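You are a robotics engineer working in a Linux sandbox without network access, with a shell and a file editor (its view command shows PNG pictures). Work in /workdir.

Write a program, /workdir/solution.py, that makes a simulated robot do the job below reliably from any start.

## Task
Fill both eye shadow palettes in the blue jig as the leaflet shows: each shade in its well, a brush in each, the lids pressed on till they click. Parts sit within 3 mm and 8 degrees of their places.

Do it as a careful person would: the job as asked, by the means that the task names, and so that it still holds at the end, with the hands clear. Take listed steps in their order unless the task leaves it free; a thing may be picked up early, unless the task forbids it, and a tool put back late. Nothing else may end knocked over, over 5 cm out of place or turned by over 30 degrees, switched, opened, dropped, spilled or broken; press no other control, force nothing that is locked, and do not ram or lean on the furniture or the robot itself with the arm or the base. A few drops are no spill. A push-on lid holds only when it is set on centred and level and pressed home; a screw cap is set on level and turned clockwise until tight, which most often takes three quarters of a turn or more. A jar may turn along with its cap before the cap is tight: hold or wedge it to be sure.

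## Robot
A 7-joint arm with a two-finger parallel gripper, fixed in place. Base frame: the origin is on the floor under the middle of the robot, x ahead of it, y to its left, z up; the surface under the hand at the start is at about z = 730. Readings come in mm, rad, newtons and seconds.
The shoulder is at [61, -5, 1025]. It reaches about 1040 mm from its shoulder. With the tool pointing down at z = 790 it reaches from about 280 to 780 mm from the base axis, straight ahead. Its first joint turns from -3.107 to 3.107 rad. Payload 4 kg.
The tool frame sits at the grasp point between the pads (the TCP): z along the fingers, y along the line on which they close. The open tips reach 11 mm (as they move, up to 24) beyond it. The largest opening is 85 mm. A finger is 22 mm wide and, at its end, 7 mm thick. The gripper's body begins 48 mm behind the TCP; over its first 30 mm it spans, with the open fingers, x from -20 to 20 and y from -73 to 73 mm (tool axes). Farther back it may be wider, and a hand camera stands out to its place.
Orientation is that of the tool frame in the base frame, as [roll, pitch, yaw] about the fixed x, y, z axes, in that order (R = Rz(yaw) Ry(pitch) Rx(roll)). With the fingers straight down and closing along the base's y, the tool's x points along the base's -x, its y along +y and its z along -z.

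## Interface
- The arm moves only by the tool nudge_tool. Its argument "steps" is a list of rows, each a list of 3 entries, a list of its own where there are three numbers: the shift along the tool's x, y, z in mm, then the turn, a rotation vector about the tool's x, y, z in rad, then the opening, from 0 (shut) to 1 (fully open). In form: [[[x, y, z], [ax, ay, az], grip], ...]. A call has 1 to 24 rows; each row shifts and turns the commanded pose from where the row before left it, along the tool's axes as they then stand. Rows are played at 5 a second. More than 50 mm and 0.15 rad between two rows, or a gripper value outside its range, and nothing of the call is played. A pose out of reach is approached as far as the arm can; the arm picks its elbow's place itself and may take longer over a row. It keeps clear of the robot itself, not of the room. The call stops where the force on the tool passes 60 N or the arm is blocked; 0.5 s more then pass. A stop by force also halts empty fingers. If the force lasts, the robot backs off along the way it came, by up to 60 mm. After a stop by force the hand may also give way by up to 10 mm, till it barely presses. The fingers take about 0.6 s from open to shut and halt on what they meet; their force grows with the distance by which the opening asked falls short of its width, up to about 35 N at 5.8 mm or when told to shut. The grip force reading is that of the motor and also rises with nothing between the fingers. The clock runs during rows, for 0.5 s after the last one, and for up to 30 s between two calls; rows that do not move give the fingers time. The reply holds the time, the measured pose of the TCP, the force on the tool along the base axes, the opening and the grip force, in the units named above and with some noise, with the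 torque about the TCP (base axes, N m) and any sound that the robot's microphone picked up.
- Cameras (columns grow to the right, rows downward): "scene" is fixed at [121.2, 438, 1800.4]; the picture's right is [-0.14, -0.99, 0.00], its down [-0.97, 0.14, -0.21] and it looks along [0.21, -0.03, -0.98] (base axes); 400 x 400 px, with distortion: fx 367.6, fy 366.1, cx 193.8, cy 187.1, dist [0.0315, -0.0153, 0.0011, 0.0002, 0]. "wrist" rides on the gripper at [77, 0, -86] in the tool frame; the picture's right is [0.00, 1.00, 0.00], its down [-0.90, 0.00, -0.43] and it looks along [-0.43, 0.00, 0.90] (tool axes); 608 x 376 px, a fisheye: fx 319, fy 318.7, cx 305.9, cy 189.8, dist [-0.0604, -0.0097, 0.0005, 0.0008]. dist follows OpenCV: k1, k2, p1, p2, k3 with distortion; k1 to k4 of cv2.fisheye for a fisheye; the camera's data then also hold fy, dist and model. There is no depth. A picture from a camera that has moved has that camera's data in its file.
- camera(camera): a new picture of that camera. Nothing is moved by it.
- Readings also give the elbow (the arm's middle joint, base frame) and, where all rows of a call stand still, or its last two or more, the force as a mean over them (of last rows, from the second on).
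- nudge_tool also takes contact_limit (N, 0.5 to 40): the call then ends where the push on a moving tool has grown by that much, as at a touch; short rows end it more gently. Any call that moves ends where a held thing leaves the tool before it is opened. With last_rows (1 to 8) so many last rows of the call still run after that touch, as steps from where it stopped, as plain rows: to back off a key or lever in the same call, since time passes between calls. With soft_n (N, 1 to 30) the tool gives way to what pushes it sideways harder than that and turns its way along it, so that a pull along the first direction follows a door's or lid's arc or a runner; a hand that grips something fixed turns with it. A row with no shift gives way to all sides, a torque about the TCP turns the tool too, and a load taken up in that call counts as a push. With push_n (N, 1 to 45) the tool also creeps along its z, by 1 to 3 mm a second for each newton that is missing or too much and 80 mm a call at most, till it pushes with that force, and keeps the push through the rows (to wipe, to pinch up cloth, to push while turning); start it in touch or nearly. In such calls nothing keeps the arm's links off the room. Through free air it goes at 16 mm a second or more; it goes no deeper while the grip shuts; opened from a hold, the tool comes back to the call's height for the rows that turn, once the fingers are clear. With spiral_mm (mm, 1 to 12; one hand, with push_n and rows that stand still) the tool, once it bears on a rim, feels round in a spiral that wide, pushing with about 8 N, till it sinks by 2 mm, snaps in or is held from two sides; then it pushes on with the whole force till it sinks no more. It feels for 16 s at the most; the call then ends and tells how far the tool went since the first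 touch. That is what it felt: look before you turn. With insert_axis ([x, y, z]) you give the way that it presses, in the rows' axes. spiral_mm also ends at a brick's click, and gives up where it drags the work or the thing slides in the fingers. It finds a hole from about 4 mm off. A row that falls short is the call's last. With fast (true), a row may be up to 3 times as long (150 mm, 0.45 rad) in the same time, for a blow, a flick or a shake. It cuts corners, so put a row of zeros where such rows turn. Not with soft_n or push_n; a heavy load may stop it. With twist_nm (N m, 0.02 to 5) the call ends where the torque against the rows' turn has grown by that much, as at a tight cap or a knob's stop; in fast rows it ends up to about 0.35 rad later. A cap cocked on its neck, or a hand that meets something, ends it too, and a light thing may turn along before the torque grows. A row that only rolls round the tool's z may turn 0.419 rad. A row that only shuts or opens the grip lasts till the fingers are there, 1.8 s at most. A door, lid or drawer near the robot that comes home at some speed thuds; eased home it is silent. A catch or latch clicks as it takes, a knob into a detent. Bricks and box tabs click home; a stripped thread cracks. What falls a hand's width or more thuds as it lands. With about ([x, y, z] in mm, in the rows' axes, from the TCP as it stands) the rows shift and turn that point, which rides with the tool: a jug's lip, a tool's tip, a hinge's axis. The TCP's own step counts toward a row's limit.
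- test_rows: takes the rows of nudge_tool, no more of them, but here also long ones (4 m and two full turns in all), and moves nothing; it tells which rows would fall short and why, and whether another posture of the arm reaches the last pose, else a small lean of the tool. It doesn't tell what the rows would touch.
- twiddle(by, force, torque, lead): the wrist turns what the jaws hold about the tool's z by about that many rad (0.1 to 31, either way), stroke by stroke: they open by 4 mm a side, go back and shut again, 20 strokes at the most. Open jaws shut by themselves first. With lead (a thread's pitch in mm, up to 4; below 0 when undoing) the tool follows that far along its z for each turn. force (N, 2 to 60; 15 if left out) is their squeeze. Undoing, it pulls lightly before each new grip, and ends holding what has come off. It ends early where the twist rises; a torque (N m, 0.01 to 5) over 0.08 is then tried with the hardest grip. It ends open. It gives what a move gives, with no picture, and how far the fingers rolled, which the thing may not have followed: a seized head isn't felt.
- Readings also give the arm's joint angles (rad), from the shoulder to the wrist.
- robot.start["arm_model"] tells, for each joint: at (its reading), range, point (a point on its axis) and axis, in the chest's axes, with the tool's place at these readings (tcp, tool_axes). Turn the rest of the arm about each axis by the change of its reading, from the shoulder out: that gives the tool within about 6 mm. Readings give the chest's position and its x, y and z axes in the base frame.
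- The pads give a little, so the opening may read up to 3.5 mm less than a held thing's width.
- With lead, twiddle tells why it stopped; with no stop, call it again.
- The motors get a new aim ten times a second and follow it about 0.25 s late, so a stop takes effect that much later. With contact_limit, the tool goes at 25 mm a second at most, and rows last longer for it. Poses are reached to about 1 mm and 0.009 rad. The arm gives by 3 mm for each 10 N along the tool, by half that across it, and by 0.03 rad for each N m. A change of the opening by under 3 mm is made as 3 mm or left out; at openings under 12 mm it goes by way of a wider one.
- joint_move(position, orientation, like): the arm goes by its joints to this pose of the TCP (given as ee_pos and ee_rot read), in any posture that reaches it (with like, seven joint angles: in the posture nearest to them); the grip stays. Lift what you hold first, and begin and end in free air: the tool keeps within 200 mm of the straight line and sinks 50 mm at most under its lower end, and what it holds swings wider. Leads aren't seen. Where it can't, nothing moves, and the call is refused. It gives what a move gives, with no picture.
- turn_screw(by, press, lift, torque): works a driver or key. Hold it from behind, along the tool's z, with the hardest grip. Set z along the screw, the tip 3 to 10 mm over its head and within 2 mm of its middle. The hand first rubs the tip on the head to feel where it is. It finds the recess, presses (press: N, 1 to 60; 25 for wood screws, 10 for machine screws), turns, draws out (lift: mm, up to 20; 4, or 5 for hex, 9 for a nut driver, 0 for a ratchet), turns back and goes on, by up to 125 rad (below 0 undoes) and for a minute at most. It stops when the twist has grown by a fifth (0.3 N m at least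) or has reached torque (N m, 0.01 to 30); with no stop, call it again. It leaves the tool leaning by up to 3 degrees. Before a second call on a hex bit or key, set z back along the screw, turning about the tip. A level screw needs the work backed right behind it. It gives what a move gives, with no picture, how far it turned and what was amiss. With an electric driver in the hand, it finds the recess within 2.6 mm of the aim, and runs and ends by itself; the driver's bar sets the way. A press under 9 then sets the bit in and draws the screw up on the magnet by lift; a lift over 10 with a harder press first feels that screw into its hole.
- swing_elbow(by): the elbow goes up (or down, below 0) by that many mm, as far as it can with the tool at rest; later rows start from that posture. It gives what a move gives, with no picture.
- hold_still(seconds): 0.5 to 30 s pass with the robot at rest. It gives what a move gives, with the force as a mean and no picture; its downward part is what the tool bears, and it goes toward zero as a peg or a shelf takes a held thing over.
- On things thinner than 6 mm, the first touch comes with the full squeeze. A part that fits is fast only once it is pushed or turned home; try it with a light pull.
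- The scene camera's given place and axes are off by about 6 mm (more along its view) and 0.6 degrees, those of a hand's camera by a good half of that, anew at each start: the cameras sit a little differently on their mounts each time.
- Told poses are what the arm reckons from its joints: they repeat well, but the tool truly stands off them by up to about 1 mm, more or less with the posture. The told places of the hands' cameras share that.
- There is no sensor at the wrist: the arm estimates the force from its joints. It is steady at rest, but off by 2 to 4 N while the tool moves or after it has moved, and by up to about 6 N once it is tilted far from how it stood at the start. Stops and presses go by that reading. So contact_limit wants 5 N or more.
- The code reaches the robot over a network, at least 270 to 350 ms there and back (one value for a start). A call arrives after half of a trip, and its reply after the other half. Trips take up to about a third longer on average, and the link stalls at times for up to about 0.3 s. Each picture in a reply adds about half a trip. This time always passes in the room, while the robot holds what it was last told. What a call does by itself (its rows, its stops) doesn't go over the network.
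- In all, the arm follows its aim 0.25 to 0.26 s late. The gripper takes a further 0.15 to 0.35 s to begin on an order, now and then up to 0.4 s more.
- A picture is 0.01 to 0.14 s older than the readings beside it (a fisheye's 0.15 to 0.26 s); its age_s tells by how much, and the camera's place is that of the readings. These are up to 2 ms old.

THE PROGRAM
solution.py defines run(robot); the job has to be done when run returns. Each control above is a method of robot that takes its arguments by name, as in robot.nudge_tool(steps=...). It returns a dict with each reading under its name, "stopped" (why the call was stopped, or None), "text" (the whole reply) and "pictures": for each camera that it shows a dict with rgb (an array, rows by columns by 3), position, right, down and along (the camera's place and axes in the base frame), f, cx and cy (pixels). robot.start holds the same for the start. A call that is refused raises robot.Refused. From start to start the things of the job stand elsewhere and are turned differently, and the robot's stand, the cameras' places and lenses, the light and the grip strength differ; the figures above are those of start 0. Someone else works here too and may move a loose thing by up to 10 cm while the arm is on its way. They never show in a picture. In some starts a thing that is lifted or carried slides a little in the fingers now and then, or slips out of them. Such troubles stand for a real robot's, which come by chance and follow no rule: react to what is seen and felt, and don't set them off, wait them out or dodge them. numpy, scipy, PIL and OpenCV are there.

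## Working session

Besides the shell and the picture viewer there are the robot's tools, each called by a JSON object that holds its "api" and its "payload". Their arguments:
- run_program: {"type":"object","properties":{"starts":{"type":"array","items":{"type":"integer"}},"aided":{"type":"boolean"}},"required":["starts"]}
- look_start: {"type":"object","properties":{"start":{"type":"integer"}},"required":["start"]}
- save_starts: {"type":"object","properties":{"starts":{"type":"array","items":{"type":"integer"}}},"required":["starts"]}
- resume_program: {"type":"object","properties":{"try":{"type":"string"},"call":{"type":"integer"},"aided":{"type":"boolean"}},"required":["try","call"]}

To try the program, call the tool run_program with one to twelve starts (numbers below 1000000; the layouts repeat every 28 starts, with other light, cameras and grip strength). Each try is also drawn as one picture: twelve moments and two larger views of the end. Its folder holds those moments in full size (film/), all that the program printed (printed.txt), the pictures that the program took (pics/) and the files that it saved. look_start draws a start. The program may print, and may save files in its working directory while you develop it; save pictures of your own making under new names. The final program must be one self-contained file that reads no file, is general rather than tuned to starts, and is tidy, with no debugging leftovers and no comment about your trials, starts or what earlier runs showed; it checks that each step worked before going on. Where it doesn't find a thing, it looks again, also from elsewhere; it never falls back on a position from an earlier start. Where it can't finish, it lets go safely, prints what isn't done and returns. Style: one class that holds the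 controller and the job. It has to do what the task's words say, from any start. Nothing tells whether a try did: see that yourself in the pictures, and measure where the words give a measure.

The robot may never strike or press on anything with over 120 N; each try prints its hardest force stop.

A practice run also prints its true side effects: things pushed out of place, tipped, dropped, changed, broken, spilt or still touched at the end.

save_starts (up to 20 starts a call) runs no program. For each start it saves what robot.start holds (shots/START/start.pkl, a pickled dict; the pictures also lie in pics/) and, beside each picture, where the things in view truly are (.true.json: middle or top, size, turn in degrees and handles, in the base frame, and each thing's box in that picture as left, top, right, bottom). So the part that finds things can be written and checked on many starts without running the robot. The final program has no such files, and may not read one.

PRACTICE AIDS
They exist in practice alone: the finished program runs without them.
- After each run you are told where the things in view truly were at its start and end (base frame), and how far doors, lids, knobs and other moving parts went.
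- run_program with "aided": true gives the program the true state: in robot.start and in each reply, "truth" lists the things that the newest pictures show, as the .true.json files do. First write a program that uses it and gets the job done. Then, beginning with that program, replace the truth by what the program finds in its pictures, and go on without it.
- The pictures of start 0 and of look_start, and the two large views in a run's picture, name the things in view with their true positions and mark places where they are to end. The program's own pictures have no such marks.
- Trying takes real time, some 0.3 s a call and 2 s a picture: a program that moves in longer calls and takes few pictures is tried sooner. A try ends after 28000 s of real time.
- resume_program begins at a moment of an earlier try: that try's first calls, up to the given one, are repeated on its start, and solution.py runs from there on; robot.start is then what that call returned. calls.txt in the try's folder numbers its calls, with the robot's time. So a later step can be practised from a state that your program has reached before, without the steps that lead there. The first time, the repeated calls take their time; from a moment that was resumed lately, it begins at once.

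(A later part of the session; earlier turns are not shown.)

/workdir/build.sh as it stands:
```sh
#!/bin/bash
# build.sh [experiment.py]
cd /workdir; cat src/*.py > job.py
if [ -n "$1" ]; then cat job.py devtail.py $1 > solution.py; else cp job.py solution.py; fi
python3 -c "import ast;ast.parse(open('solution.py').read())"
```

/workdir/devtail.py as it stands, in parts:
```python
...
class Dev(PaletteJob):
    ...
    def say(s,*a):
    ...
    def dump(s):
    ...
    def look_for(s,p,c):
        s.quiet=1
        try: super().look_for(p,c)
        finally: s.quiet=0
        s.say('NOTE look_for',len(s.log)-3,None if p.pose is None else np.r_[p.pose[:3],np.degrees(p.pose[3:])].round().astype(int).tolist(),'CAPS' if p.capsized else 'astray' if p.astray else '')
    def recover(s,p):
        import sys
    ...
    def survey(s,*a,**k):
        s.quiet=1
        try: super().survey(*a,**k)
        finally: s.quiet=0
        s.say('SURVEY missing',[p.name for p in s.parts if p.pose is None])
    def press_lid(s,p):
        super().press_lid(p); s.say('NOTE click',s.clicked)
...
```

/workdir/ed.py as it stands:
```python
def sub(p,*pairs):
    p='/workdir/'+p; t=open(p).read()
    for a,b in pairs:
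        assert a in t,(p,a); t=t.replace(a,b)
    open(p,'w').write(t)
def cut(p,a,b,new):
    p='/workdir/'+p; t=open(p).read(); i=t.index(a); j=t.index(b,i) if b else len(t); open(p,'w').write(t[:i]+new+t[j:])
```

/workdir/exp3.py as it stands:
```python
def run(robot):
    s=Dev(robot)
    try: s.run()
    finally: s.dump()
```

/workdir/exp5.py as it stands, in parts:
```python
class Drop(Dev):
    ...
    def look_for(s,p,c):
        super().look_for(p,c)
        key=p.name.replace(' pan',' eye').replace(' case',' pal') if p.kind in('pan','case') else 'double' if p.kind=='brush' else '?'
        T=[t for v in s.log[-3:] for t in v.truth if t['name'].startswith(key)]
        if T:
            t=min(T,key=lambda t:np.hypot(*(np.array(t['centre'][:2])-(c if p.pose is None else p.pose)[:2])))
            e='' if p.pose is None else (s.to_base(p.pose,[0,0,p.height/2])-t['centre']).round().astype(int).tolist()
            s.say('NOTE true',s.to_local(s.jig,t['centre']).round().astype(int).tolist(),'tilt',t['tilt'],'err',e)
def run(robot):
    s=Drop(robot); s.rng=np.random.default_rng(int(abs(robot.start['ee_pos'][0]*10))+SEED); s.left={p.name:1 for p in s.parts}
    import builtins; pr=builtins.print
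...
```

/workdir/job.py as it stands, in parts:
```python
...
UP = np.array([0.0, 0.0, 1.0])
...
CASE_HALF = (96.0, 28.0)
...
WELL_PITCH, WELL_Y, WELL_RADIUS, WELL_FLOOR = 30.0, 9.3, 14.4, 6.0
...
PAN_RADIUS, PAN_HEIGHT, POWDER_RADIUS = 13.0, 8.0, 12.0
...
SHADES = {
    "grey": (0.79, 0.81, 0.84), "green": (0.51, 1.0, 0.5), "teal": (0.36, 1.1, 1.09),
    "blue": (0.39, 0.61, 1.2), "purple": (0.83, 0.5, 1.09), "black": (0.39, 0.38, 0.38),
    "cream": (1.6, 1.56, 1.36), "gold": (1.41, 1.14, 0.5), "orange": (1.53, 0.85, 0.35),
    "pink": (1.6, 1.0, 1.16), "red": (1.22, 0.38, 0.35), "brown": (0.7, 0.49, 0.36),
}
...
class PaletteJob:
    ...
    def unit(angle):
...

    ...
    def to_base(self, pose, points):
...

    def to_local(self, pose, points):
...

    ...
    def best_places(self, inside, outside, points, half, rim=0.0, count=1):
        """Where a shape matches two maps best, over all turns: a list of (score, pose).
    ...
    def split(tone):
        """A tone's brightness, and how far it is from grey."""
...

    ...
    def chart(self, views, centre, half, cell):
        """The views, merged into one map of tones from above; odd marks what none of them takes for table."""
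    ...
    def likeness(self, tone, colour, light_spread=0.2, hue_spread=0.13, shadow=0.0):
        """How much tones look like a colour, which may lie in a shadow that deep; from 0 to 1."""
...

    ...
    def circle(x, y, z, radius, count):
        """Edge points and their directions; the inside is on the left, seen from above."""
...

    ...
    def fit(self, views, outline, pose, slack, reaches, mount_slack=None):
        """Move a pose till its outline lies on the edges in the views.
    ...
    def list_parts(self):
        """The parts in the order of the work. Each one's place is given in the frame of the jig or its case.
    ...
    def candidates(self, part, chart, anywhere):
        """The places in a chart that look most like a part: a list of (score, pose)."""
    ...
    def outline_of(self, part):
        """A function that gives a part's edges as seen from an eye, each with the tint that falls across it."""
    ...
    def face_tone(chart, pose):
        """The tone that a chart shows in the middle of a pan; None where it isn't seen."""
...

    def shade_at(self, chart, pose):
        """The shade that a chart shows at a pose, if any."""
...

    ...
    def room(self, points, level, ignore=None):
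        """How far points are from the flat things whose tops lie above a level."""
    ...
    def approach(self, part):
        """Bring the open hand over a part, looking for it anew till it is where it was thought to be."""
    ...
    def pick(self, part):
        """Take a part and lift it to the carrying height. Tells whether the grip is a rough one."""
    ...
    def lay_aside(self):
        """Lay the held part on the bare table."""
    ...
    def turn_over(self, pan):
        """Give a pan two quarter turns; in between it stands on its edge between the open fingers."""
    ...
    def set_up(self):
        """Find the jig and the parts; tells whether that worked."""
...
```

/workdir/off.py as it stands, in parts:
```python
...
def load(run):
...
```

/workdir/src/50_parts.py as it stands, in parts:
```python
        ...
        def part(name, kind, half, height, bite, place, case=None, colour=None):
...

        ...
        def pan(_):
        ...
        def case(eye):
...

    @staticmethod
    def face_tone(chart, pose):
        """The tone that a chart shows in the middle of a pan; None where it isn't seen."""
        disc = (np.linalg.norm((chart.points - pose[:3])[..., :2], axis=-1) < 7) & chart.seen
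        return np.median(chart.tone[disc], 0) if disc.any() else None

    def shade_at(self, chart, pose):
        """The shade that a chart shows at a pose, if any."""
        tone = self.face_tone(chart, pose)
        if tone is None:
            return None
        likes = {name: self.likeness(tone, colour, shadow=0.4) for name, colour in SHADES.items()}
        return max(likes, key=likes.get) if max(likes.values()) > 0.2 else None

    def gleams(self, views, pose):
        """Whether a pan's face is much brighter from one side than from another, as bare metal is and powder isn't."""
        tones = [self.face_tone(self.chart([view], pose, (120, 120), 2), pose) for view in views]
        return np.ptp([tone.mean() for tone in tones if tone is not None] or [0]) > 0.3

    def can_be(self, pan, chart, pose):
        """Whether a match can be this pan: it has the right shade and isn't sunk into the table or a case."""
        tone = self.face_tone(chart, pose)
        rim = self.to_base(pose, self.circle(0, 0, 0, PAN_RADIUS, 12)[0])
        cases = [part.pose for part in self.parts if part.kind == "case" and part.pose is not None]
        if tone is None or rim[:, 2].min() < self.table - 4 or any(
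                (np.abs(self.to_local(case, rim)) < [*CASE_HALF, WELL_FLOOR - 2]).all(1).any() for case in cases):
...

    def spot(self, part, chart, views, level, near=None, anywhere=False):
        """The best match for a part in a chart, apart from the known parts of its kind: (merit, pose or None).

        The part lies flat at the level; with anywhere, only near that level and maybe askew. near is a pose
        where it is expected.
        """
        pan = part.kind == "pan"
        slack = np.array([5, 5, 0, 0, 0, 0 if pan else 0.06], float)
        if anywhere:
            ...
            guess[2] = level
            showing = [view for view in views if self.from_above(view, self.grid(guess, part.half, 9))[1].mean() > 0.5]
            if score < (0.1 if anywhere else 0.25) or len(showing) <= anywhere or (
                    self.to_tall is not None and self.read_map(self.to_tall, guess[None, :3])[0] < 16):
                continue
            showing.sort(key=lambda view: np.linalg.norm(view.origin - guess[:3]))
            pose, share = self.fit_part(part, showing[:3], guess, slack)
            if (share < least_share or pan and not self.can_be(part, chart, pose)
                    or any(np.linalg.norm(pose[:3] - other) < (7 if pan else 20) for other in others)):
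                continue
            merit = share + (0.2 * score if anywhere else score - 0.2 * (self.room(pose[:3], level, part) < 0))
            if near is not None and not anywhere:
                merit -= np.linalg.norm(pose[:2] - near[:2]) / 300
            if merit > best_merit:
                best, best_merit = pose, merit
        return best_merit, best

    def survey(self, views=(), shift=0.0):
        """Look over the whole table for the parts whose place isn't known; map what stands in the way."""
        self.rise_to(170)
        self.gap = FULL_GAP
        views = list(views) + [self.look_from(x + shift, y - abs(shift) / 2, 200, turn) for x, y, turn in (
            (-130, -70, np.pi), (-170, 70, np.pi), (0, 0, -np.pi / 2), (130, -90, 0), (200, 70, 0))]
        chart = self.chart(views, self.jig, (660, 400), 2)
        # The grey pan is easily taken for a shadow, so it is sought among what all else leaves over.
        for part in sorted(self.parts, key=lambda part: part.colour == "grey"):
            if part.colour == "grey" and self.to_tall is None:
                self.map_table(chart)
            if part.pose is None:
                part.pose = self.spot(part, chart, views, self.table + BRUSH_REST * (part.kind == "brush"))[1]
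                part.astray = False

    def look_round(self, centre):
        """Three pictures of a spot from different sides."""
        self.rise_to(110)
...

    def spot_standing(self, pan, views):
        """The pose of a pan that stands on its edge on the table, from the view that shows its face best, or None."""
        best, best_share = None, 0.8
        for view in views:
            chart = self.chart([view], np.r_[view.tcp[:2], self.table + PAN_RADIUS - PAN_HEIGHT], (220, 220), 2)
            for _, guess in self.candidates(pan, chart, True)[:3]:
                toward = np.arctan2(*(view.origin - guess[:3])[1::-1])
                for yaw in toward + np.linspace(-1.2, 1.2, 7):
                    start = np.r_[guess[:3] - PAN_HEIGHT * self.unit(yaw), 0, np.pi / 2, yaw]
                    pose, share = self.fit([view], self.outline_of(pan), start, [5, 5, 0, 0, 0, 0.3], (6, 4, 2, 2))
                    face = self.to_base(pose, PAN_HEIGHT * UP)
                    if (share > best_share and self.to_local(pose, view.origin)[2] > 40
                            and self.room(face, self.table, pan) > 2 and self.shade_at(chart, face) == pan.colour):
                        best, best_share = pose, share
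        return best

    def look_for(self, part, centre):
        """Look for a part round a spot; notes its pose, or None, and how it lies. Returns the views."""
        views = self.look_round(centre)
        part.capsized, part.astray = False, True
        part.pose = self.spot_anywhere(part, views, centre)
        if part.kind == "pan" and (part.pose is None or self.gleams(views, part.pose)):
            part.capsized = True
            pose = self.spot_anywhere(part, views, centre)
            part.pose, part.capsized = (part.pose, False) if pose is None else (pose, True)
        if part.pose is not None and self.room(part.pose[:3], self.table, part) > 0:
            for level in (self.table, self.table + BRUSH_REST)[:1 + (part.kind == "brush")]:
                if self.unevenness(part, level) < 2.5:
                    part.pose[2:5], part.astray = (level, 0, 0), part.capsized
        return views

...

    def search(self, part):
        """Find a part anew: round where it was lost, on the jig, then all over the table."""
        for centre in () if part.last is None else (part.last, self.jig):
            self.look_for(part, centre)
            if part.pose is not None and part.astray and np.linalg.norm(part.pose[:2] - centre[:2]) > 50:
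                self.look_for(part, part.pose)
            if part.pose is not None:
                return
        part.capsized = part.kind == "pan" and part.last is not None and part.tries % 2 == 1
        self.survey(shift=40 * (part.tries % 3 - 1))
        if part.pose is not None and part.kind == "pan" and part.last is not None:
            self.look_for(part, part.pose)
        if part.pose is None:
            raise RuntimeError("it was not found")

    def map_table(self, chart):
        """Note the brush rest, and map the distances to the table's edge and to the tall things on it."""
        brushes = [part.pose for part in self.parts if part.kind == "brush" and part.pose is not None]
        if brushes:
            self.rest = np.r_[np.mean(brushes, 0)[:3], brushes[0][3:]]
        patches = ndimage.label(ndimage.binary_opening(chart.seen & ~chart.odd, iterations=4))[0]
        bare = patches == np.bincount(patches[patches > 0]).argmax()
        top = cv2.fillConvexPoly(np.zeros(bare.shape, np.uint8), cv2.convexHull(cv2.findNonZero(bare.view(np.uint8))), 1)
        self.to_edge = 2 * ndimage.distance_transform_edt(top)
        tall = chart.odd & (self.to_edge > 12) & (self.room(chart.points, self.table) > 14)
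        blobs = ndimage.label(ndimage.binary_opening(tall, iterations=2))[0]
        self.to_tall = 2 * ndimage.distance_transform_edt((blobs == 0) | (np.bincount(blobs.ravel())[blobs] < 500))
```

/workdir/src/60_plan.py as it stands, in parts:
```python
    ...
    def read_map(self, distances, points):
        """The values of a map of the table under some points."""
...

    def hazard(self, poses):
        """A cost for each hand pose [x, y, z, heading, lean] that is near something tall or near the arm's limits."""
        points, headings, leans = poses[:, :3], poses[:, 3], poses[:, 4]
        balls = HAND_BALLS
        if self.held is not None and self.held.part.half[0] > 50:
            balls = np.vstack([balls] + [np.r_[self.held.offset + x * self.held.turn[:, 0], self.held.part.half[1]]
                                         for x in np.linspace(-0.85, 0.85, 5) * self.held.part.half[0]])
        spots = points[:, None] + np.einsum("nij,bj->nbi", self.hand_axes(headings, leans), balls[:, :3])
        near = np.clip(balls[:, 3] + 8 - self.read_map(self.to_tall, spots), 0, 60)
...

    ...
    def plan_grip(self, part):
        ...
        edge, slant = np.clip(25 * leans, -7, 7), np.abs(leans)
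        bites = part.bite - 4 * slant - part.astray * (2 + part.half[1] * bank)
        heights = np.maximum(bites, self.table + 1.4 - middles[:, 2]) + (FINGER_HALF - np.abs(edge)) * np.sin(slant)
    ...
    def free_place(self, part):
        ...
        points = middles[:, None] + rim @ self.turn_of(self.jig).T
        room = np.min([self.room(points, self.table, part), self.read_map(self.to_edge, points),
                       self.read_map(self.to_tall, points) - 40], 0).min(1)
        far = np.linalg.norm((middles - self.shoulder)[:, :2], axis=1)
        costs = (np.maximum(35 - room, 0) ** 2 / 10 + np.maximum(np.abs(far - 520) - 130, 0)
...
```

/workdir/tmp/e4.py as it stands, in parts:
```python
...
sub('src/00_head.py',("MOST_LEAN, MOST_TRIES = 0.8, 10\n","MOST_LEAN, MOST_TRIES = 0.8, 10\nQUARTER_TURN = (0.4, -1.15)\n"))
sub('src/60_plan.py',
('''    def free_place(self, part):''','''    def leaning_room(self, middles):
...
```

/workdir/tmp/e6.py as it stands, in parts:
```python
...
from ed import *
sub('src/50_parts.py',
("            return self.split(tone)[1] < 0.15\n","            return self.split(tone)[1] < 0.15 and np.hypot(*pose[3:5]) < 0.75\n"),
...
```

```bash
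cd /workdir && cat > tmp/t25.py <<'E'
import sys; sys.path.insert(0,'/workdir')
from off import *
run=sys.argv[1]; s,V=load(run); s.parts=s.list_parts()
for i in map(int,sys.argv[2:]):
    vs=[v for v in V if i<=v.index<i+3]
    for p in s.parts: p.pose=vs[0].poses[p.name]
    p=[p for p in s.parts if p.name==vs[0].part][0]
    T=[t for v in vs for t in v.truth if t['name'].startswith(p.colour+' eye')][0]; c=np.array(T['centre'])
    v=vs[2]; chart=s.chart([v],np.r_[v.tcp[:2],s.table+5],(220,220),2)
    print(p.name,[(round(sc,2),(g[:3]-c).round().tolist()) for sc,g in s.candidates(p,chart,True)])
    g=np.r_[c,0,0,0]; toward=np.arctan2(*(v.origin-g[:3])[1::-1])
    for yaw in toward+np.linspace(-1.2,1.2,7):
        q,sh=s.fit([v],s.outline_of(p),np.r_[c-4*s.unit(yaw),0,np.pi/2,yaw],[5,5,0,0,0,.3],(6,4,2,2)); f=s.to_base(q,8*UP)
        print('  ',round(np.degrees(q[5])),round(sh,2),f-c,round(s.to_local(q,v.origin)[2]),np.exp(s.face_tone(chart,f)),s.shade_at(chart,f),s.room(f,s.table,p))
E
python3 tmp/t25.py 018_start3 34 42;  python3 tmp/t25.py 018_start40 34 42
```

```text
red pan [(0.13, [-1.0, 2.0, 0.0]), (0.13, [106.0, -4.0, 0.0]), (0.11, [-47.0, -95.0, 0.0]), (0.12, [161.0, -87.0, 0.0]), (0.12, [0.0, -184.0, 0.0])]
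   100 1.0 [-0.95  2.6   0.  ] 79 [0.79 0.34 0.32] None 58.25356652707164
   100 1.0 [-0.96  2.6   0.  ] 79 [0.79 0.34 0.32] None 58.25234327843074
   100 1.0 [-0.96  2.6   0.  ] 79 [0.79 0.34 0.32] None 58.251476087749694
   100 1.0 [-0.96  2.6   0.  ] 79 [0.79 0.34 0.32] None 58.25033535299548
   100 1.0 [-0.96  2.6   0.  ] 79 [0.79 0.34 0.32] None 58.253052223212066
   100 1.0 [-0.95  2.6   0.  ] 79 [0.79 0.34 0.32] None 58.252432501353454
   186 0.0 [-3.98 -0.44  0.  ] 32 [0.77 0.36 0.33] None 54.11578345878918
teal pan [(0.12, [100.0, -12.0, 0.0]), (0.09, [-0.0, 3.0, 0.0]), (-0.0, [72.0, 126.0, 0.0]), (0.13, [147.0, -101.0, 0.0]), (0.12, [-21.0, -182.0, 0.0])]
   77 1.0 [0.65 3.4  0.  ] 67 [0.39 0.79 0.79] None 59.80253262626513
   77 1.0 [0.66 3.39 0.  ] 68 [0.39 0.79 0.79] None 59.796261478354054
   78 1.0 [0.67 3.39 0.  ] 68 [0.39 0.79 0.79] None 59.79536641526711
   78 1.0 [0.67 3.39 0.  ] 68 [0.39 0.79 0.79] None 59.793906265690595
   77 1.0 [0.66 3.41 0.  ] 68 [0.39 0.79 0.79] None 59.79356397855187
   144 0.22 [-6.45 -3.12  0.  ] 72 [0.76 0.79 0.78] grey 69.43812390832633
   186 0.14 [-4.25 -4.53  0.  ] 27 [0.81 0.83 0.83] grey 68.87629079105912
red pan [(0.13, [-25.0, -100.0, 1.0]), (0.12, [107.0, 17.0, 1.0]), (0.07, [-0.0, 2.0, 1.0]), (0.13, [39.0, -180.0, 1.0]), (0.12, [182.0, -55.0, 1.0])]
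   95 1.0 [0.12 3.33 0.  ] 66 [0.82 0.36 0.35] None 53.71582952612732
   95 1.0 [0.12 3.33 0.  ] 66 [0.82 0.36 0.35] None 53.71869016203719
   95 1.0 [0.12 3.33 0.  ] 66 [0.82 0.36 0.35] None 53.71919485782763
   95 1.0 [0.12 3.33 0.  ] 66 [0.82 0.36 0.35] None 53.71683886235246
   99 0.69 [-2.07  3.1   0.  ] 68 [0.76 0.4  0.38] brown 54.100903596719945
   178 0.0 [-4.    0.17  0.  ] 57 [0.74 0.62 0.62] grey 57.199069304334856
   199 0.22 [-1.27 -5.65  0.  ] 34 [0.84 0.82 0.81] grey 62.759974469215464
teal pan [(0.13, [86.0, 57.0, 1.0]), (-0.0, [246.0, -9.0, 1.0]), (-0.0, [250.0, -30.0, 1.0]), (0.13, [92.0, 160.0, 1.0]), (0.12, [-100.0, 162.0, 1.0])]
   -157 0.0 [-3.69 -1.55  0.  ] 32 [0.25 0.55 0.54] None 48.66849901596686
   -86 0.99 [ 0.57 -3.04  0.  ] 82 [0.25 0.55 0.53] None 52.74557227283489
   -86 0.99 [ 0.56 -3.03  0.  ] 82 [0.25 0.55 0.53] None 52.734166768072214
   -86 0.97 [ 0.57 -3.04  0.  ] 82 [0.25 0.55 0.53] None 52.74167991620587
   -86 0.99 [ 0.57 -3.03  0.  ] 82 [0.25 0.55 0.53] None 52.73748190857006
   -86 0.99 [ 0.55 -3.03  0.  ] 82 [0.25 0.55 0.53] None 52.73035976724839
   -20 0.0 [ 3.76 -1.35  0.  ] 32 [0.26 0.59 0.59] None 53.83142566522531
```

```bash
cd /workdir && cat > tmp/e7.py <<'E'
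import sys; sys.path.insert(0,'/workdir')
from ed import *
cut('src/50_parts.py','    def spot_standing(','    def look_for(','''    def spot_standing(self, pan, views):
        """The pose of a pan that stands on its edge on the table, from the view that shows its face best, or None."""
        best, best_share = None, 0.9
        for view in views:
            chart = self.chart([view], np.r_[view.tcp[:2], self.table + PAN_RADIUS - PAN_HEIGHT], (220, 220), 2)
            face = self.likeness(chart.tone, SHADES[pan.colour], 0.15, 0.25, shadow=0.7) * chart.seen
            face *= (np.abs(chart.tone).max(-1) > 0.2) & (self.room(chart.points, self.table, pan) > 0)
            for score, guess in self.best_places(face, 1 - face, chart.points, (4, 4), count=4):
                toward = np.arctan2(*(view.origin - guess[:3])[1::-1])
                for yaw in toward + np.linspace(-1.2, 1.2, 7) if score > 0.2 else ():
                    start = np.r_[guess[:3] - PAN_HEIGHT * self.unit(yaw), 0, np.pi / 2, yaw]
                    pose, share = self.fit([view], self.outline_of(pan), start, [5, 5, 0, 0, 0, 0.3], (6, 4, 2, 2))
                    if share > best_share and self.to_local(pose, view.origin)[2] > 40:
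                        best, best_share = pose, share
        return best

''')
cut('src/50_parts.py','    @staticmethod\n    def face_tone(','    def spot(self','''    @staticmethod
    def face_tone(chart, pose):
        """The tone that a chart shows in the middle of a pan; None where it isn't seen."""
        disc = (np.linalg.norm((chart.points - pose[:3])[..., :2], axis=-1) < 7) & chart.seen
        return np.median(chart.tone[disc], 0) if disc.any() else None

    def gleams(self, views, pose):
        """Whether a pan's face is much brighter from one side than from another, as bare metal is and powder isn't."""
        tones = [self.face_tone(self.chart([view], pose, (120, 120), 2), pose) for view in views]
        return np.ptp([tone.mean() for tone in tones if tone is not None] or [0]) > 0.3

    def can_be(self, pan, chart, pose):
        """Whether a match can be this pan: it has the right shade and isn't sunk into the table or a case."""
        tone = self.face_tone(chart, pose)
        rim = self.to_base(pose, self.circle(0, 0, 0, PAN_RADIUS, 12)[0])
        cases = [part.pose for part in self.parts if part.kind == "case" and part.pose is not None]
        if tone is None or rim[:, 2].min() < self.table - 4 or any(
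                (np.abs(self.to_local(case, rim)) < [*CASE_HALF, WELL_FLOOR - 2]).all(1).any() for case in cases):
            return False
        if pan.capsized:
            return self.split(tone)[1] < 0.15 and np.hypot(*pose[3:5]) < 0.75
        likes = {name: self.likeness(tone, colour, shadow=0.4) for name, colour in SHADES.items()}
        return likes[pan.colour] == max(*likes.values(), 0.2)

''')
E
python3 tmp/e7.py && ./build.sh exp3.py;  python3 tmp/t24.py 018_start3 13 16 20 23 27 30 34 38 42 & python3 tmp/t24.py 018_start40 13 16 20 23 27 30 34 38 42; wait; python3 tmp/t24.py 016_start40 34 45 78 & python3 tmp/t24.py 014_start2r 33 43 138 158 193 200 254 264 370; wait
```

```text
018_start40 13 grey pan 180 None 1s
018_start40 16 grey pan 0 None 1s
018_start40 20 cream pan 180 None 1s
018_start40 23 cream pan 0 None 1s
018_start40 27 black pan 180 None 1s
018_start40 30 black pan 0 None 1s
018_start40 34 red pan 90 (array([ 0.3, -0.5,  0.5]), 95) 0s
018_start40 38 brown pan 90 None 1s
018_start40 42 teal pan 90 (array([0.3, 0.7, 0.5]), -86) 0s
018_start3 13 grey pan 180 None 1s
018_start3 16 grey pan 0 None 1s
018_start3 20 cream pan 180 None 1s
018_start3 23 cream pan 0 None 1s
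018_start3 27 black pan 180 None 1s
018_start3 30 black pan 0 None 1s
018_start3 34 red pan 90 (array([-0.3, -1.2,  0.3]), 100) 0s
018_start3 38 brown pan 90 (array([229.2,  51.6,   0.3]), -158) 1s
018_start3 42 teal pan 90 (array([-0.3, -0.4,  0.3]), 77) 0s
016_start40 34 black pan 180 (array([ -83.6, -137.5,    9.6]), 113) 1s
016_start40 45 black pan 180 None 1s
016_start40 78 black pan 180 (array([-189.2,    5.8,    9.6]), -27) 1s
014_start2r 33 grey pan 0 None 1s
014_start2r 43 green pan 180 None 0s
014_start2r 138 teal pan 0 None 0s
014_start2r 158 purple pan 19 None 1s
014_start2r 193 black pan 0 None 1s
014_start2r 200 cream pan 18 (array([ 2.2, -0.9,  6.9]), -193) 1s
014_start2r 254 orange pan 0 None 0s
014_start2r 264 pink pan 0 None 1s
014_start2r 370 brown pan 40 None 1s
```

```bash
cd /workdir && cat > tmp/e8.py <<'E'
import sys; sys.path.insert(0,'/workdir')
from ed import *
sub('src/50_parts.py',('''            face = self.likeness(chart.tone, SHADES[pan.colour], 0.15, 0.25, shadow=0.7) * chart.seen
            face *= (np.abs(chart.tone).max(-1) > 0.2) & (self.room(chart.points, self.table, pan) > 0)
''','''            face = self.likeness(chart.tone, SHADES[pan.colour], 0.15, 0.25, shadow=0.7)
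            face *= chart.seen & (np.abs(chart.tone).max(-1) > 0.2) & (self.free_room(chart.points, pan) > 0)
'''))
sub('src/60_plan.py',('''        room = np.min([self.room(points, self.table, part), self.read_map(self.to_edge, points),
                       self.read_map(self.to_tall, points) - 40], 0).min(1)
''','''        room = self.free_room(points, part).min(1)
'''),
('''    def hazard(self''','''    def free_room(self, points, ignore):
        """How much bare table there is round points, well away from the tall things."""
        return np.min([self.room(points, self.table, ignore), self.read_map(self.to_edge, points),
                       self.read_map(self.to_tall, points) - 40], 0)

    def hazard(self'''))
E
python3 tmp/e8.py && ./build.sh exp3.py;  python3 tmp/t24.py 018_start3 27 34 38 42 & python3 tmp/t24.py 018_start40 27 34 38 42; wait; python3 tmp/t24.py 016_start40 34 45 78 81 99
```

```text
018_start3 27 black pan 180 None 0s
018_start3 34 red pan 90 (array([-0.3, -1.2,  0.3]), 100) 0s
018_start3 38 brown pan 90 (array([229.2,  51.6,   0.3]), -158) 1s
018_start3 42 teal pan 90 (array([-0.3, -0.4,  0.3]), 77) 0s
018_start40 27 black pan 180 None 1s
018_start40 34 red pan 90 (array([ 0.3, -0.5,  0.5]), 95) 0s
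018_start40 38 brown pan 90 None 1s
018_start40 42 teal pan 90 (array([0.3, 0.7, 0.5]), -86) 0s
016_start40 34 black pan 180 None 1s
016_start40 45 black pan 180 None 1s
016_start40 78 black pan 180 None 1s
016_start40 81 black pan 180 None 0s
016_start40 99 black pan 180 None 0s
```

```bash
cd /workdir && cat > tmp/t26.py <<'E'
import sys; sys.path.insert(0,'/workdir')
from off import *
for run in ('018_start3','018_start40'):
  s,V=load(run); s.parts=s.list_parts()
  for i in (34,38,42):
    vs=[v for v in V if i<=v.index<i+3]
    for p in s.parts: p.pose=vs[0].poses[p.name]
    p=[p for p in s.parts if p.name==vs[0].part][0]
    T=[t for v in vs for t in v.truth if t['name'].startswith(p.colour+' eye')][0]; c=np.array(T['centre'])
    v=vs[2]; chart=s.chart([v],np.r_[v.tcp[:2],s.table+5],(220,220),2)
    face = s.likeness(chart.tone, SHADES[p.colour], 0.15, 0.25, shadow=0.7)
    face *= chart.seen & (np.abs(chart.tone).max(-1) > 0.2) & (s.free_room(chart.points, p) > 0)
    print(p.name,s.free_room(c[None],p),[(round(sc,2),(g[:2]-c[:2]).round().tolist()) for sc,g in s.best_places(face,1-face,chart.points,(4,4),count=4)])
E
python3 tmp/t26.py
```

```text
red pan [56.52] [(0.74, [3.0, 3.0]), (0.19, [-10.0, -1.0]), (0.0, [-215.0, -14.0]), (0.0, [-199.0, -33.0])]
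brown pan [64.53] [(0.76, [-0.0, 2.0]), (0.29, [-221.0, -55.0]), (0.29, [51.0, -97.0]), (0.22, [212.0, 56.0])]
teal pan [62.67] [(0.61, [3.0, 3.0]), (0.13, [-9.0, 9.0]), (0.0, [96.0, 91.0]), (0.0, [37.0, 48.0])]
red pan [57.05] [(0.62, [-2.0, 4.0]), (0.01, [48.0, 36.0]), (0.01, [52.0, 52.0]), (0.0, [-136.0, -35.0])]
brown pan [54.75] [(0.78, [-3.0, 2.0]), (0.32, [-223.0, -50.0]), (0.26, [-208.0, -65.0]), (0.23, [-85.0, -29.0])]
teal pan [50.2] [(0.63, [6.0, -2.0]), (0.17, [-10.0, -3.0]), (0.08, [-54.0, 12.0]), (0.07, [21.0, 87.0])]
```

```bash
cd /workdir && cat > tmp/e9.py <<'E'
import sys; sys.path.insert(0,'/workdir')
from ed import *
sub('src/50_parts.py',("best, best_share = None, 0.9","best, best_share = None, 0.75"),("if score > 0.2 else ():","if score > 0.45 else ():"),
('''        """Look over the whole table for the parts whose place isn't known; map what stands in the way."""''','''        """Look all over the table for the parts whose place isn't known; map what is in the way. Returns the views."""'''),
('''                part.astray = False

''','''                part.astray = False
        return views

'''))
cut('src/50_parts.py','    def search(','    def map_table(','''    def search(self, part):
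        """Find a part anew: round where it was lost, on the jig, then all over the table."""
        views = []
        for centre in () if part.last is None else (part.last, self.jig):
            views += self.look_for(part, centre)
            if part.pose is not None and part.astray and np.linalg.norm(part.pose[:2] - centre[:2]) > 50:
                self.look_for(part, part.pose)
            if part.pose is not None:
                return
        lost_pan = part.kind == "pan" and part.last is not None
        part.capsized = lost_pan and part.tries % 2 == 1
        views += self.survey(shift=40 * (part.tries % 3 - 1))
        if lost_pan and part.pose is not None:
            views += self.look_for(part, part.pose)
        if lost_pan and part.pose is None:
            part.pose, part.astray, part.capsized = self.spot_standing(part, views), True, False
        if part.pose is None:
            raise RuntimeError("it was not found")

''')
sub('src/60_plan.py',("bites = part.bite - 4 * slant - part.astray * (2 + part.half[1] * bank)","bites = part.bite - 4 * slant - part.astray * (2 + part.half[1] * bank + 6 * (1 - normal[2]))"))
sub('devtail.py',("try: super().look_for(p,c)","try: r=super().look_for(p,c)"),("'astray' if p.astray else '')\n","'astray' if p.astray else ''); return r\n"),
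("try: super().survey(*a,**k)","try: r=super().survey(*a,**k)"),("if p.pose is None])\n","if p.pose is None]); return r\n"))
sub('exp5.py',("        super().look_for(p,c)\n","        r=super().look_for(p,c)\n"),("'err',e)\n","'err',e)\n        return r\n"))
E
python3 tmp/e9.py && cat > exp6.py <<'E'
class Edge(Dev):
    once=False
    def settle(s,*a):
        if s.once:
            s.count+=1
            if s.count==2: raise RuntimeError('on edge')
        super().settle(*a)
def run(robot):
    s=Edge(robot)
    def truth(p):
        T=[t for v in s.log for t in v.truth if t['name'].startswith(p.colour+' eye')]
        if T: s.say('NOTE true',T[-1]['centre'],T[-1]['tilt'],None if p.pose is None else p.pose)
    try:
        s.set_up()
        P={p.name:p for p in s.parts}
        for n in ('grey pan','cream pan','black pan','gold pan','purple pan'):
          try:
            p=P[n]; s.cur=n; s.say('BRING flip',n)
            s.pick(p); p.capsized=True; s.lay_aside()
            s.once=True; s.count=0; keep=p.pose.copy()
            try: s.turn_over(p)
            except RuntimeError as e: s.say('NOTE',e)
            s.once=False; p.last=keep+[30,20,0,0,0,0]; p.pose=None
            try: s.search(p)
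            except RuntimeError: p.pose=keep; truth(p); s.say('NOTE not found'); continue
            truth(p); s.pick(p); s.lay_aside(); s.approach(p); truth(p)
          except RuntimeError as e: s.recover(p)
    finally: s.dump()
E
./build.sh exp6.py
```

```text
(no output)
```

{"api": "run_program", "payload": {"starts": [5,9], "aided": true}}

```text
start 5: the program ran to its end; ended at 941 s after 445 calls; force stops 0; side effects: none; picture: runs/019_start5/film.png
truly, at the start (base frame, mm): white palette case middle [78.0, 578.0, 735.0], turned -35.0 degrees; cream eye shadow middle [539.0, 405.0, 734.0], turned -82.0 degrees; gold eye shadow middle [570.0, 329.0, 734.0], turned -89.0 degrees; orange eye shadow middle [613.0, 464.0, 734.0], turned 33.0 degrees; pink eye shadow middle [503.0, 244.0, 734.0], turned -122.0 degrees; red eye shadow middle [470.0, 612.0, 734.0], turned -116.0 degrees; brown eye shadow middle [626.0, 245.0, 734.0], turned -130.0 degrees; double-ended brush middle [211.0, 401.0, 743.0], turned -40.0 degrees; black palette case middle [137.0, 644.0, 735.0], turned -45.0 degrees; grey eye shadow middle [470.0, 383.0, 734.0], turned 173.0 degrees; green eye shadow middle [590.0, 113.0, 734.0], turned 86.0 degrees; teal eye shadow middle [346.0, 345.0, 734.0], turned 45.0 degrees; blue eye shadow middle [536.0, 152.0, 734.0], turned 62.0 degrees; purple eye shadow middle [424.0, 335.0, 734.0], turned -4.0 degrees; black eye shadow middle [707.0, 275.0, 734.0], turned 48.0 degrees; double-ended brush middle [237.0, 431.0, 743.0], turned -40.0 degrees
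truly, at the end (base frame, mm): white palette case middle [78.0, 578.0, 735.0], turned -35.0 degrees; cream eye shadow middle [543.0, 403.0, 743.0], turned -114.0 degrees; gold eye shadow middle [603.0, 321.0, 734.0], turned 124.0 degrees; orange eye shadow middle [613.0, 464.0, 734.0], turned 33.0 degrees; pink eye shadow middle [503.0, 244.0, 734.0], turned -122.0 degrees; red eye shadow middle [470.0, 612.0, 734.0], turned -116.0 degrees; brown eye shadow middle [626.0, 245.0, 734.0], turned -130.0 degrees; double-ended brush middle [211.0, 401.0, 743.0], turned -40.0 degrees; black palette case middle [137.0, 644.0, 735.0], turned -45.0 degrees; grey eye shadow middle [490.0, 351.0, 743.0], turned -136.0 degrees; green eye shadow middle [590.0, 113.0, 734.0], turned 86.0 degrees; teal eye shadow middle [346.0, 345.0, 734.0], turned 45.0 degrees; blue eye shadow middle [536.0, 152.0, 734.0], turned 62.0 degrees; purple eye shadow middle [433.0, 323.0, 734.0], turned -35.0 degrees; black eye shadow middle [504.0, 316.0, 734.0], turned 48.0 degrees; double-ended brush middle [237.0, 431.0, 743.0], turned -40.0 degrees

start 9: the program ran to its end; ended at 902 s after 416 calls; force stops 0; side effects: none; picture: runs/019_start9/film.png
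truly, at the start (base frame, mm): white palette case middle [26.0, 627.0, 735.0], turned -38.0 degrees; cream eye shadow middle [456.0, 169.0, 734.0], turned 107.0 degrees; gold eye shadow middle [503.0, 564.0, 734.0], turned 34.0 degrees; orange eye shadow middle [464.0, 368.0, 734.0], turned 67.0 degrees; pink eye shadow middle [680.0, 351.0, 734.0], turned -95.0 degrees; red eye shadow middle [360.0, 363.0, 734.0], turned -47.0 degrees; brown eye shadow middle [650.0, 250.0, 734.0], turned 35.0 degrees; double-ended brush middle [191.0, 424.0, 743.0], turned -53.0 degrees; black palette case middle [92.0, 691.0, 735.0], turned -44.0 degrees; grey eye shadow middle [415.0, 269.0, 734.0], turned 44.0 degrees; green eye shadow middle [264.0, 342.0, 734.0], turned -174.0 degrees; teal eye shadow middle [563.0, 167.0, 734.0], turned 6.0 degrees; blue eye shadow middle [492.0, 433.0, 734.0], turned 11.0 degrees; purple eye shadow middle [559.0, 617.0, 734.0], turned -4.0 degrees; black eye shadow middle [488.0, 291.0, 734.0], turned 53.0 degrees; double-ended brush middle [223.0, 448.0, 743.0], turned -53.0 degrees
truly, at the end (base frame, mm): white palette case middle [26.0, 627.0, 735.0], turned -38.0 degrees; cream eye shadow middle [448.0, 178.0, 734.0], turned 149.0 degrees; gold eye shadow middle [676.0, 607.0, 743.0], turned 61.0 degrees; orange eye shadow middle [464.0, 368.0, 734.0], turned 67.0 degrees; pink eye shadow middle [680.0, 351.0, 734.0], turned -95.0 degrees; red eye shadow middle [359.0, 363.0, 734.0], turned -47.0 degrees; brown eye shadow middle [650.0, 250.0, 734.0], turned 35.0 degrees; double-ended brush middle [191.0, 424.0, 743.0], turned -53.0 degrees; black palette case middle [92.0, 691.0, 735.0], turned -44.0 degrees; grey eye shadow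 middle [421.0, 268.0, 743.0], turned 23.0 degrees; green eye shadow middle [264.0, 342.0, 734.0], turned -174.0 degrees; teal eye shadow middle [563.0, 167.0, 734.0], turned 6.0 degrees; blue eye shadow middle [492.0, 433.0, 734.0], turned 11.0 degrees; purple eye shadow middle [573.0, 396.0, 734.0], turned 51.0 degrees; black eye shadow middle [419.0, 319.0, 734.0], turned 52.0 degrees; double-ended brush middle [223.0, 448.0, 743.0], turned -53.0 degrees
```

```bash
cd /workdir && for r in runs/019_*; do echo $r; grep "NOTE\|FAIL\|BRING\|SURVEY\|grip .*True" $r/trace.txt | cut -c1-130; done
```

```text
runs/019_start5
SURVEY missing []
BRING flip grey pan
NOTE on edge
NOTE look_for 13 None astray
NOTE look_for 16 None astray
SURVEY missing []
NOTE look_for 24 None astray
NOTE true [490.0, 349.0, 743.0] 90 [537.39, 150.3, 743.56, 0.0, 1.57, 2.35]
  grip [537.39, 150.3, 762.73] -45.12 0.0 38.0 True
FAIL it is not in the fingers
BRING flip cream pan
NOTE on edge
NOTE look_for 28 None astray
NOTE look_for 31 None astray
SURVEY missing []
NOTE true [543.0, 403.0, 743.0] 90 [544.38, 402.68, 730.56, 0.0, 0.0, 5.5]
NOTE not found
BRING flip black pan
NOTE on edge
NOTE look_for 40 None astray
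NOTE look_for 43 None astray
SURVEY missing []
NOTE look_for 51 None astray
NOTE true [501.0, 319.0, 743.0] 90 [503.71, 315.86, 743.56, 0.0, 1.57, 2.28]
  grip [503.71, 315.86, 761.77] -45.12 0.0 38.0 True
NOTE true [504.0, 316.0, 734.0] 0 [503.98, 315.84, 730.56, 0.0, 0.0, -0.79]
BRING flip gold pan
NOTE on edge
NOTE look_for 57 None astray
NOTE look_for 60 None astray
SURVEY missing ['gold pan']
NOTE true [607.0, 317.0, 743.0] 90 [610.18, 313.83, 743.56, 0.0, 1.57, 2.41]
  grip [610.18, 313.83, 762.04] -45.12 0.0 38.0 True
NOTE true [603.0, 321.0, 734.0] 0 [602.37, 321.25, 730.56, 0.0, 0.0, -0.79]
BRING flip purple pan
NOTE on edge
NOTE look_for 70 None astray
NOTE look_for 73 None astray
SURVEY missing ['purple pan']
NOTE true [427.0, 326.0, 743.0] 90 [431.16, 324.21, 743.56, 0.0, 1.57, 2.64]
  grip [431.16, 324.21, 762.48] -30.12 0.0 38.0 True
NOTE true [433.0, 323.0, 734.0] 0 [433.08, 323.42, 730.56, 0.0, 0.0, 5.5]
runs/019_start9
SURVEY missing []
BRING flip grey pan
NOTE on edge
NOTE look_for 13 None astray
NOTE look_for 16 [356, 371, 736, -1, 9, -45] CAPS
NOTE look_for 19 [483, 296, 736, 2, 8, -45] CAPS
NOTE true [421.0, 268.0, 743.0] 90 [482.66, 296.1, 736.07, 0.04, 0.14, -0.79]
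  grip [482.66, 296.1, 761.21] -60.12 0.0 38.0 True
FAIL it is not in the fingers
BRING flip cream pan
NOTE on edge
NOTE look_for 23 None astray
NOTE look_for 26 None astray
SURVEY missing ['cream pan']
NOTE true [452.0, 184.0, 743.0] 90 [453.63, 180.46, 743.44, 0.0, 1.57, 1.82]
  grip [453.63, 180.46, 762.52] -75.12 0.0 38.0 True
NOTE true [448.0, 178.0, 734.0] 0 [447.64, 178.52, 730.44, 0.0, 0.0, -0.79]
BRING flip black pan
NOTE on edge
NOTE look_for 37 None astray
NOTE look_for 40 [357, 370, 735, 1, 8, -45] CAPS
NOTE look_for 43 None astray
SURVEY missing []
NOTE look_for 51 None astray
NOTE true [412.0, 322.0, 743.0] 90 [413.03, 318.93, 743.44, 0.0, 1.57, 2.03]
  grip [413.03, 318.93, 761.87] -60.12 0.0 38.0 True
NOTE true [419.0, 319.0, 734.0] 0 [418.73, 318.93, 730.44, 0.0, 0.0, -0.79]
BRING flip gold pan
NOTE on edge
NOTE look_for 56 None astray
NOTE look_for 59 None astray
SURVEY missing ['gold pan']
NOTE true [563.0, 406.0, 743.0] 90 [463.38, 368.58, 743.44, 0.0, 1.57, 0.47]
  grip [463.38, 368.58, 761.99] -150.12 0.0 38.0 True
FAIL it is not in the fingers
BRING flip purple pan
NOTE on edge
NOTE look_for 68 [577, 398, 730, 0, 0, -45] 
NOTE true [577.0, 398.0, 734.0] 0 [577.37, 398.08, 730.44, 0.0, 0.0, -0.79]
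NOTE true [573.0, 396.0, 734.0] 0 [573.02, 396.42, 730.44, 0.0, 0.0, -0.79]
```

```bash
cd /workdir && cat > tmp/e10.py <<'E'
import sys; sys.path.insert(0,'/workdir')
from ed import *
sub('src/50_parts.py',("if share > best_share and self.to_local(pose, view.origin)[2] > 40:","""if (share > best_share and self.to_local(pose, view.origin)[2] > 40
                            and self.room(self.to_base(pose, PAN_HEIGHT / 2 * UP), self.table, pan) > 2):"""),
("< (7 if pan else 20) for other in others","< (7 if pan and not part.capsized else 20) for other in others"))
E
python3 tmp/e10.py && ./build.sh exp3.py && (PANS=1 python3 tmp/t17.py 019_start9 16 19 40 & python3 tmp/t17.py 016_start40 34 99 102 111;  wait; PANS=1 python3 tmp/t17.py 014_start2r 43 46 193 203 & python3 tmp/t17.py 018_start40 13 16 20 23 27 30 34 42; wait); ./st.py 016_start39 015_start7; sed -n '/BRING lid of the white/,$p' runs/016_start39/trace.txt | cut -c1-200 | head -60
```

```text
16 grey pan true 90 mine None None None gl None astray 14s
34 black pan true 180 mine 0 [0, 0, 1] 1.0 gl 0.47 CAPS 13s
19 grey pan true 90 mine None None None gl None astray 13s
99 black pan true 180 mine None None None gl None astray 15s
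40 black pan true 90 mine None None None gl None astray 8s
102 black pan true 180 mine None None None gl None astray 14s
111 black pan true 180 mine None None None gl None astray 15s
43 green pan true 180 mine 0 [0, 1, 1] 0.94 gl 0.63 CAPS 9s
13 grey pan true 180 mine 0 [0, 1, 1] 1.0 gl 0.35 CAPS 11s
16 grey pan true 0 mine 0 [0, 0, 1] 0.98 gl 0.08 flat 5s
46 green pan true 180 mine 0 [-1, 1, 1] 0.95 gl 0.22 CAPS 10s
193 black pan true 0 mine 0 [0, 0, 1] 1.0 gl 0.04 astray 5s
20 cream pan true 180 mine 0 [1, 0, 1] 1.0 gl 0.35 CAPS 9s
23 cream pan true 0 mine 0 [0, 0, 1] 0.96 gl 0.09 flat 3s
203 cream pan true 18 mine 0 [65, 34, -2] 0.95 gl 0.2 CAPS 13s
27 black pan true 180 mine 0 [0, 1, 1] 0.99 gl 0.35 CAPS 12s
30 black pan true 0 mine 0 [1, 1, 1] 1.0 gl 0.08 flat 7s
34 red pan true 90 mine None None None gl None astray 7s
42 teal pan true 90 mine None None None gl None astray 7s
== 016_start39
lid blackC   l-0.16 m63(0.2,0.1,0.2 t-0,-0 s0.96) T7.2 m64(-0.1,-0.1,0.1 t-0,-0 s1.00) T7.1 m65(-0.1,-0.1,0.1 t-0,-0 s1.00) T5.5 b66(0.5,-0.6,0.0 t0,0 s0.97) T7.0 !click True
== 015_start7
grey         m19(-0.3,-0.0,-0.0 t0,1 s1.00) T4.2 b20(1.5,0.1,0.0 t4,-3 s0.83)
brown        l0.16 m52(-0.1,0.3,-0.0 t-0,2 s0.72) T5.3 b53(1.4,-2.2,0.0 t2,-7 s0.64) !FAIL it does not sit in its place
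brown        !look_for 54 [368,395,743,0,-1,-45] astray
lid whiteC   l69(1.1,-1.5,0.0 t1,-6 s0.81)
orange       !look_for 70 [305,459,742,0,-1,-45] astray
lid whiteC   m76(-0.3,-0.0,-0.3 t0,0 s1.00) T7.6 m77(-0.0,0.1,-0.0 t-0,-0 s0.99) T4.8 b78(-0.0,0.2,0.0 t0,0 s1.00) T6.8 !click True
BRING lid of the white case
  mv 597.0 [287.33, 462.45, 800.94] h -45.38 l 0.0 err [0.47, -1.05, 0.16] [0.25, 0.17] F [1.0, 0.4, 0.1] o 85.3 0.1 q [1.18, 0.76, 0.11, 1.6, -0.1, 0.79, 1.32]  
LOOK 67 look_from<check_filling<bring
  mv 600.0 [350.55, 398.39, 800.94] h -45.38 l 0.0 err [0.65, -0.69, -0.44] [0.19, -0.11] F [-0.7, 0.3, -1.0] o 85.3 0.1 q [0.99, 0.72, 0.08, 1.67, -0.08, 0.75, 1.49]  
LOOK 68 look_from<check_filling<bring
  fit [67] pan [262.29, 501.74, 742.94] [0.61, -0.16, 314.63] moved [0.85, -0.78, 0.0] share 1.0
  fit [67] pan [282.83, 480.05, 742.94] [0.51, 0.43, 314.63] moved [0.32, -1.12, 0.0] share 1.0
  fit [67] pan [303.51, 458.95, 742.94] [0.11, 0.44, 314.63] moved [-0.08, -0.87, 0.0] share 1.0
  fit [67] pan [324.66, 437.87, 742.94] [0.38, 0.3, 314.63] moved [-0.01, -0.61, 0.0] share 1.0
  fit [67] pan [345.44, 416.57, 742.94] [0.28, 0.7, 314.63] moved [-0.31, -0.56, 0.0] share 1.0
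  fit [67] pan [366.54, 394.78, 742.94] [0.29, 1.51, 314.63] moved [-0.29, -0.99, 0.0] share 1.0
  fit [67] brush [295.6, 431.52, 743.44] [0.0, 0.0, 314.65] moved [-1.17, -0.49, 0.0] share 0.94
  grip [134.01, 681.83, 753.19] -39.96 0.0 68.0 False
  mv 602.8 [350.55, 398.39, 803.19] h -45.38 l 0.0 err [0.55, -0.29, -0.19] [0.19, 0.11] F [0.5, 0.8, 0.7] o 85.3 0.1 q [0.99, 0.72, 0.09, 1.66, -0.08, 0.76, 1.48]  
  mv 605.5 [124.81, 689.54, 803.19] h -39.96 l 0.0 err [-0.31, -0.54, -0.79] [0.05, 0.4] F [0.3, 0.2, -1.5] o 74.5 0.1 q [1.51, 1.18, 0.12, 0.64, -0.11, 1.34, 1.0]  
LOOK 69 approach<pick<bring
  fit [69] lid [141.72, 675.05, 730.94] [0.0, 0.0, -40.05] moved [1.45, -1.78, 0.0] share 0.95
  fit [69] lid [141.73, 675.05, 730.94] [0.0, 0.0, -40.05] moved [0.05, -0.36, 0.0] share 0.95
  grip [134.07, 681.48, 753.19] -40.05 0.0 68.0 False
  mv 609.4 [134.07, 681.48, 767.19] h -40.05 l 0.0 err [0.23, -0.68, -0.19] [0.03, 0.06] F [0.4, 0.2, -1.0] o 68.4 0.1 q [1.49, 1.18, 0.11, 0.74, -0.1, 1.22, 1.03]  
  mv 611.6 [134.07, 681.48, 753.19] h -40.05 l 0.0 err [0.03, 0.02, -0.69] [0.02, 0.06] F [0.3, 1.4, 0.9] o 68.4 0.0 q [1.49, 1.2, 0.1, 0.74, -0.1, 1.2, 1.03]  
  mv 613.0 [134.07, 681.48, 753.19] h -40.05 l 0.0 err [0.03, 0.02, -0.29] [0.02, 0.06] F [0.2, 1.2, 0.6] o 56.0 29.9 q [1.49, 1.2, 0.1, 0.74, -0.1, 1.2, 1.02]  
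  mv 614.0 [134.07, 681.48, 787.19] h -40.05 l 0.0 err [-0.37, -0.78, -2.09] [0.14, 0.17] F [1.0, 0.2, -2.7] o 56.0 29.9 q [1.49, 1.16, 0.1, 0.72, -0.1, 1.26, 1.02]  
  mv 616.4 [300.5, 449.72, 786.9] h -45.34 l 0.0 err [-0.6, -0.52, 0.1] [0.04, 0.06] F [0.0, 1.3, -2.2] o 56.0 29.8 q [1.14, 0.77, 0.1, 1.62, -0.1, 0.76, 1.36]  
LOOK 70 measure_grip<place<bring
  fit [70] lid [307.34, 442.63, 764.75] [-0.06, -0.7, -45.56] moved [0.01, 0.02, 0.17] share 0.99
  mv 619.8 [300.61, 449.54, 772.32] h -45.22 l -0.01 err [0.49, -0.04, -0.52] [-0.19, -0.05] F [0.3, -0.3, -0.7] o 56.0 29.5 q [1.12, 0.8, 0.09, 1.62, -0.11, 0.72, 1.37]  
  mv 621.4 [300.61, 449.54, 772.32] h -45.22 l -0.01 err [0.49, -0.04, -0.52] [-0.19, -0.05] F [0.3, -0.3, -0.7] o 56.0 29.8 q [1.12, 0.8, 0.09, 1.62, -0.11, 0.72, 1.37]  
  mv 623.0 [300.61, 449.54, 772.32] h -45.22 l -0.01 err [-0.81, -0.04, 0.58] [0.21, 0.07] F [0.5, 0.9, -0.7] o 56.0 29.9 q [1.13, 0.8, 0.09, 1.63, -0.1, 0.72, 1.37]  
  mv 626.5 [300.61, 449.54, 760.82] h -45.22 l -0.01 err [-0.51, 0.16, 5.18] [0.21, 0.58] F [0.5, -0.4, 0.5] o 56.0 30.0 q [1.13, 0.81, 0.09, 1.62, -0.1, 0.71, 1.36] stopped in row 13: the force on th
  mv 627.9 [300.1, 449.7, 766.0] h -45.22 l -0.01 err [-0.2, -0.2, -0.3] [0.09, 0.07] F [-0.3, 1.6, -1.1] o 63.2 0.0 q [1.12, 0.81, 0.08, 1.62, -0.1, 0.71, 1.37]  
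  mv 629.0 [300.1, 449.7, 816.0] h -45.22 l -0.01 err [-0.3, -0.4, 0.4] [0.09, 0.07] F [0.6, -0.3, -0.9] o 63.2 0.0 q [1.12, 0.72, 0.08, 1.6, -0.08, 0.82, 1.35]  
LOOK 71 bring<bring<run
  fit [71] lid [307.37, 442.87, 742.94] [0.0, 0.0, 314.82] moved [-0.15, 0.26, 0.0] share 0.96
  mv 632.4 [307.52, 442.61, 812.65] h -45.22 l 0.0 err [0.28, -0.11, 0.05] [0.09, 0.11] F [-0.1, 0.2, -1.8] o 0.0 21.4 q [1.11, 0.73, 0.08, 1.61, -0.08, 0.81, 1.36]  
  mv 633.4 [307.52, 442.61, 787.65] h -45.22 l 0.0 err [0.18, 0.19, 0.25] [0.09, 0.11] F [-0.3, 0.9, -0.1] o 0.0 20.8 q [1.11, 0.77, 0.08, 1.62, -0.08, 0.75, 1.36]  
  mv 637.5 [307.52, 442.61, 771.65] h -45.22 l 0.0 err [-0.12, -0.01, 6.85] [0.09, 0.11] F [-1.3, -0.7, 1.8] o 0.0 20.1 q [1.1, 0.78, 0.07, 1.63, -0.07, 0.73, 1.36] stopped in row 17: the force on the
  mv 640.1 [307.4, 442.6, 778.5] h -45.22 l 0.0 err [-0.2, 0.2, -1.9] [0.09, -0.0] F [-3.5, -6.3, 23.7] o 0.0 19.7 q [1.1, 0.79, 0.07, 1.63, -0.07, 0.72, 1.35]  ['heard: snap']
  mv 642.3 [307.4, 442.6, 868.5] h -45.22 l 0.0 err [0.1, 0.1, -14.4] [0.09, 0.11] F [0.1, 0.4, -0.3] o 0.0 21.3 q [1.1, 0.66, 0.06, 1.57, -0.04, 0.91, 1.33] the arm fell short 
NOTE click True
  mv 643.3 [307.5, 442.7, 880.94] h -45.22 l 0.0 err [-0.1, 0.0, 0.56] [0.09, -0.0] F [-0.7, 0.9, -0.8] o 0.0 21.1 q [1.09, 0.62, 0.06, 1.54, -0.04, 0.98, 1.33]  
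  mv 645.1 [307.5, 442.7, 880.94] h -45.22 l 0.0 err [0.1, 0.1, -0.04] [0.09, 0.11] F [-0.7, 0.8, -0.8] o 85.3 0.1 q [1.09, 0.62, 0.06, 1.54, -0.04, 0.98, 1.33]  
```

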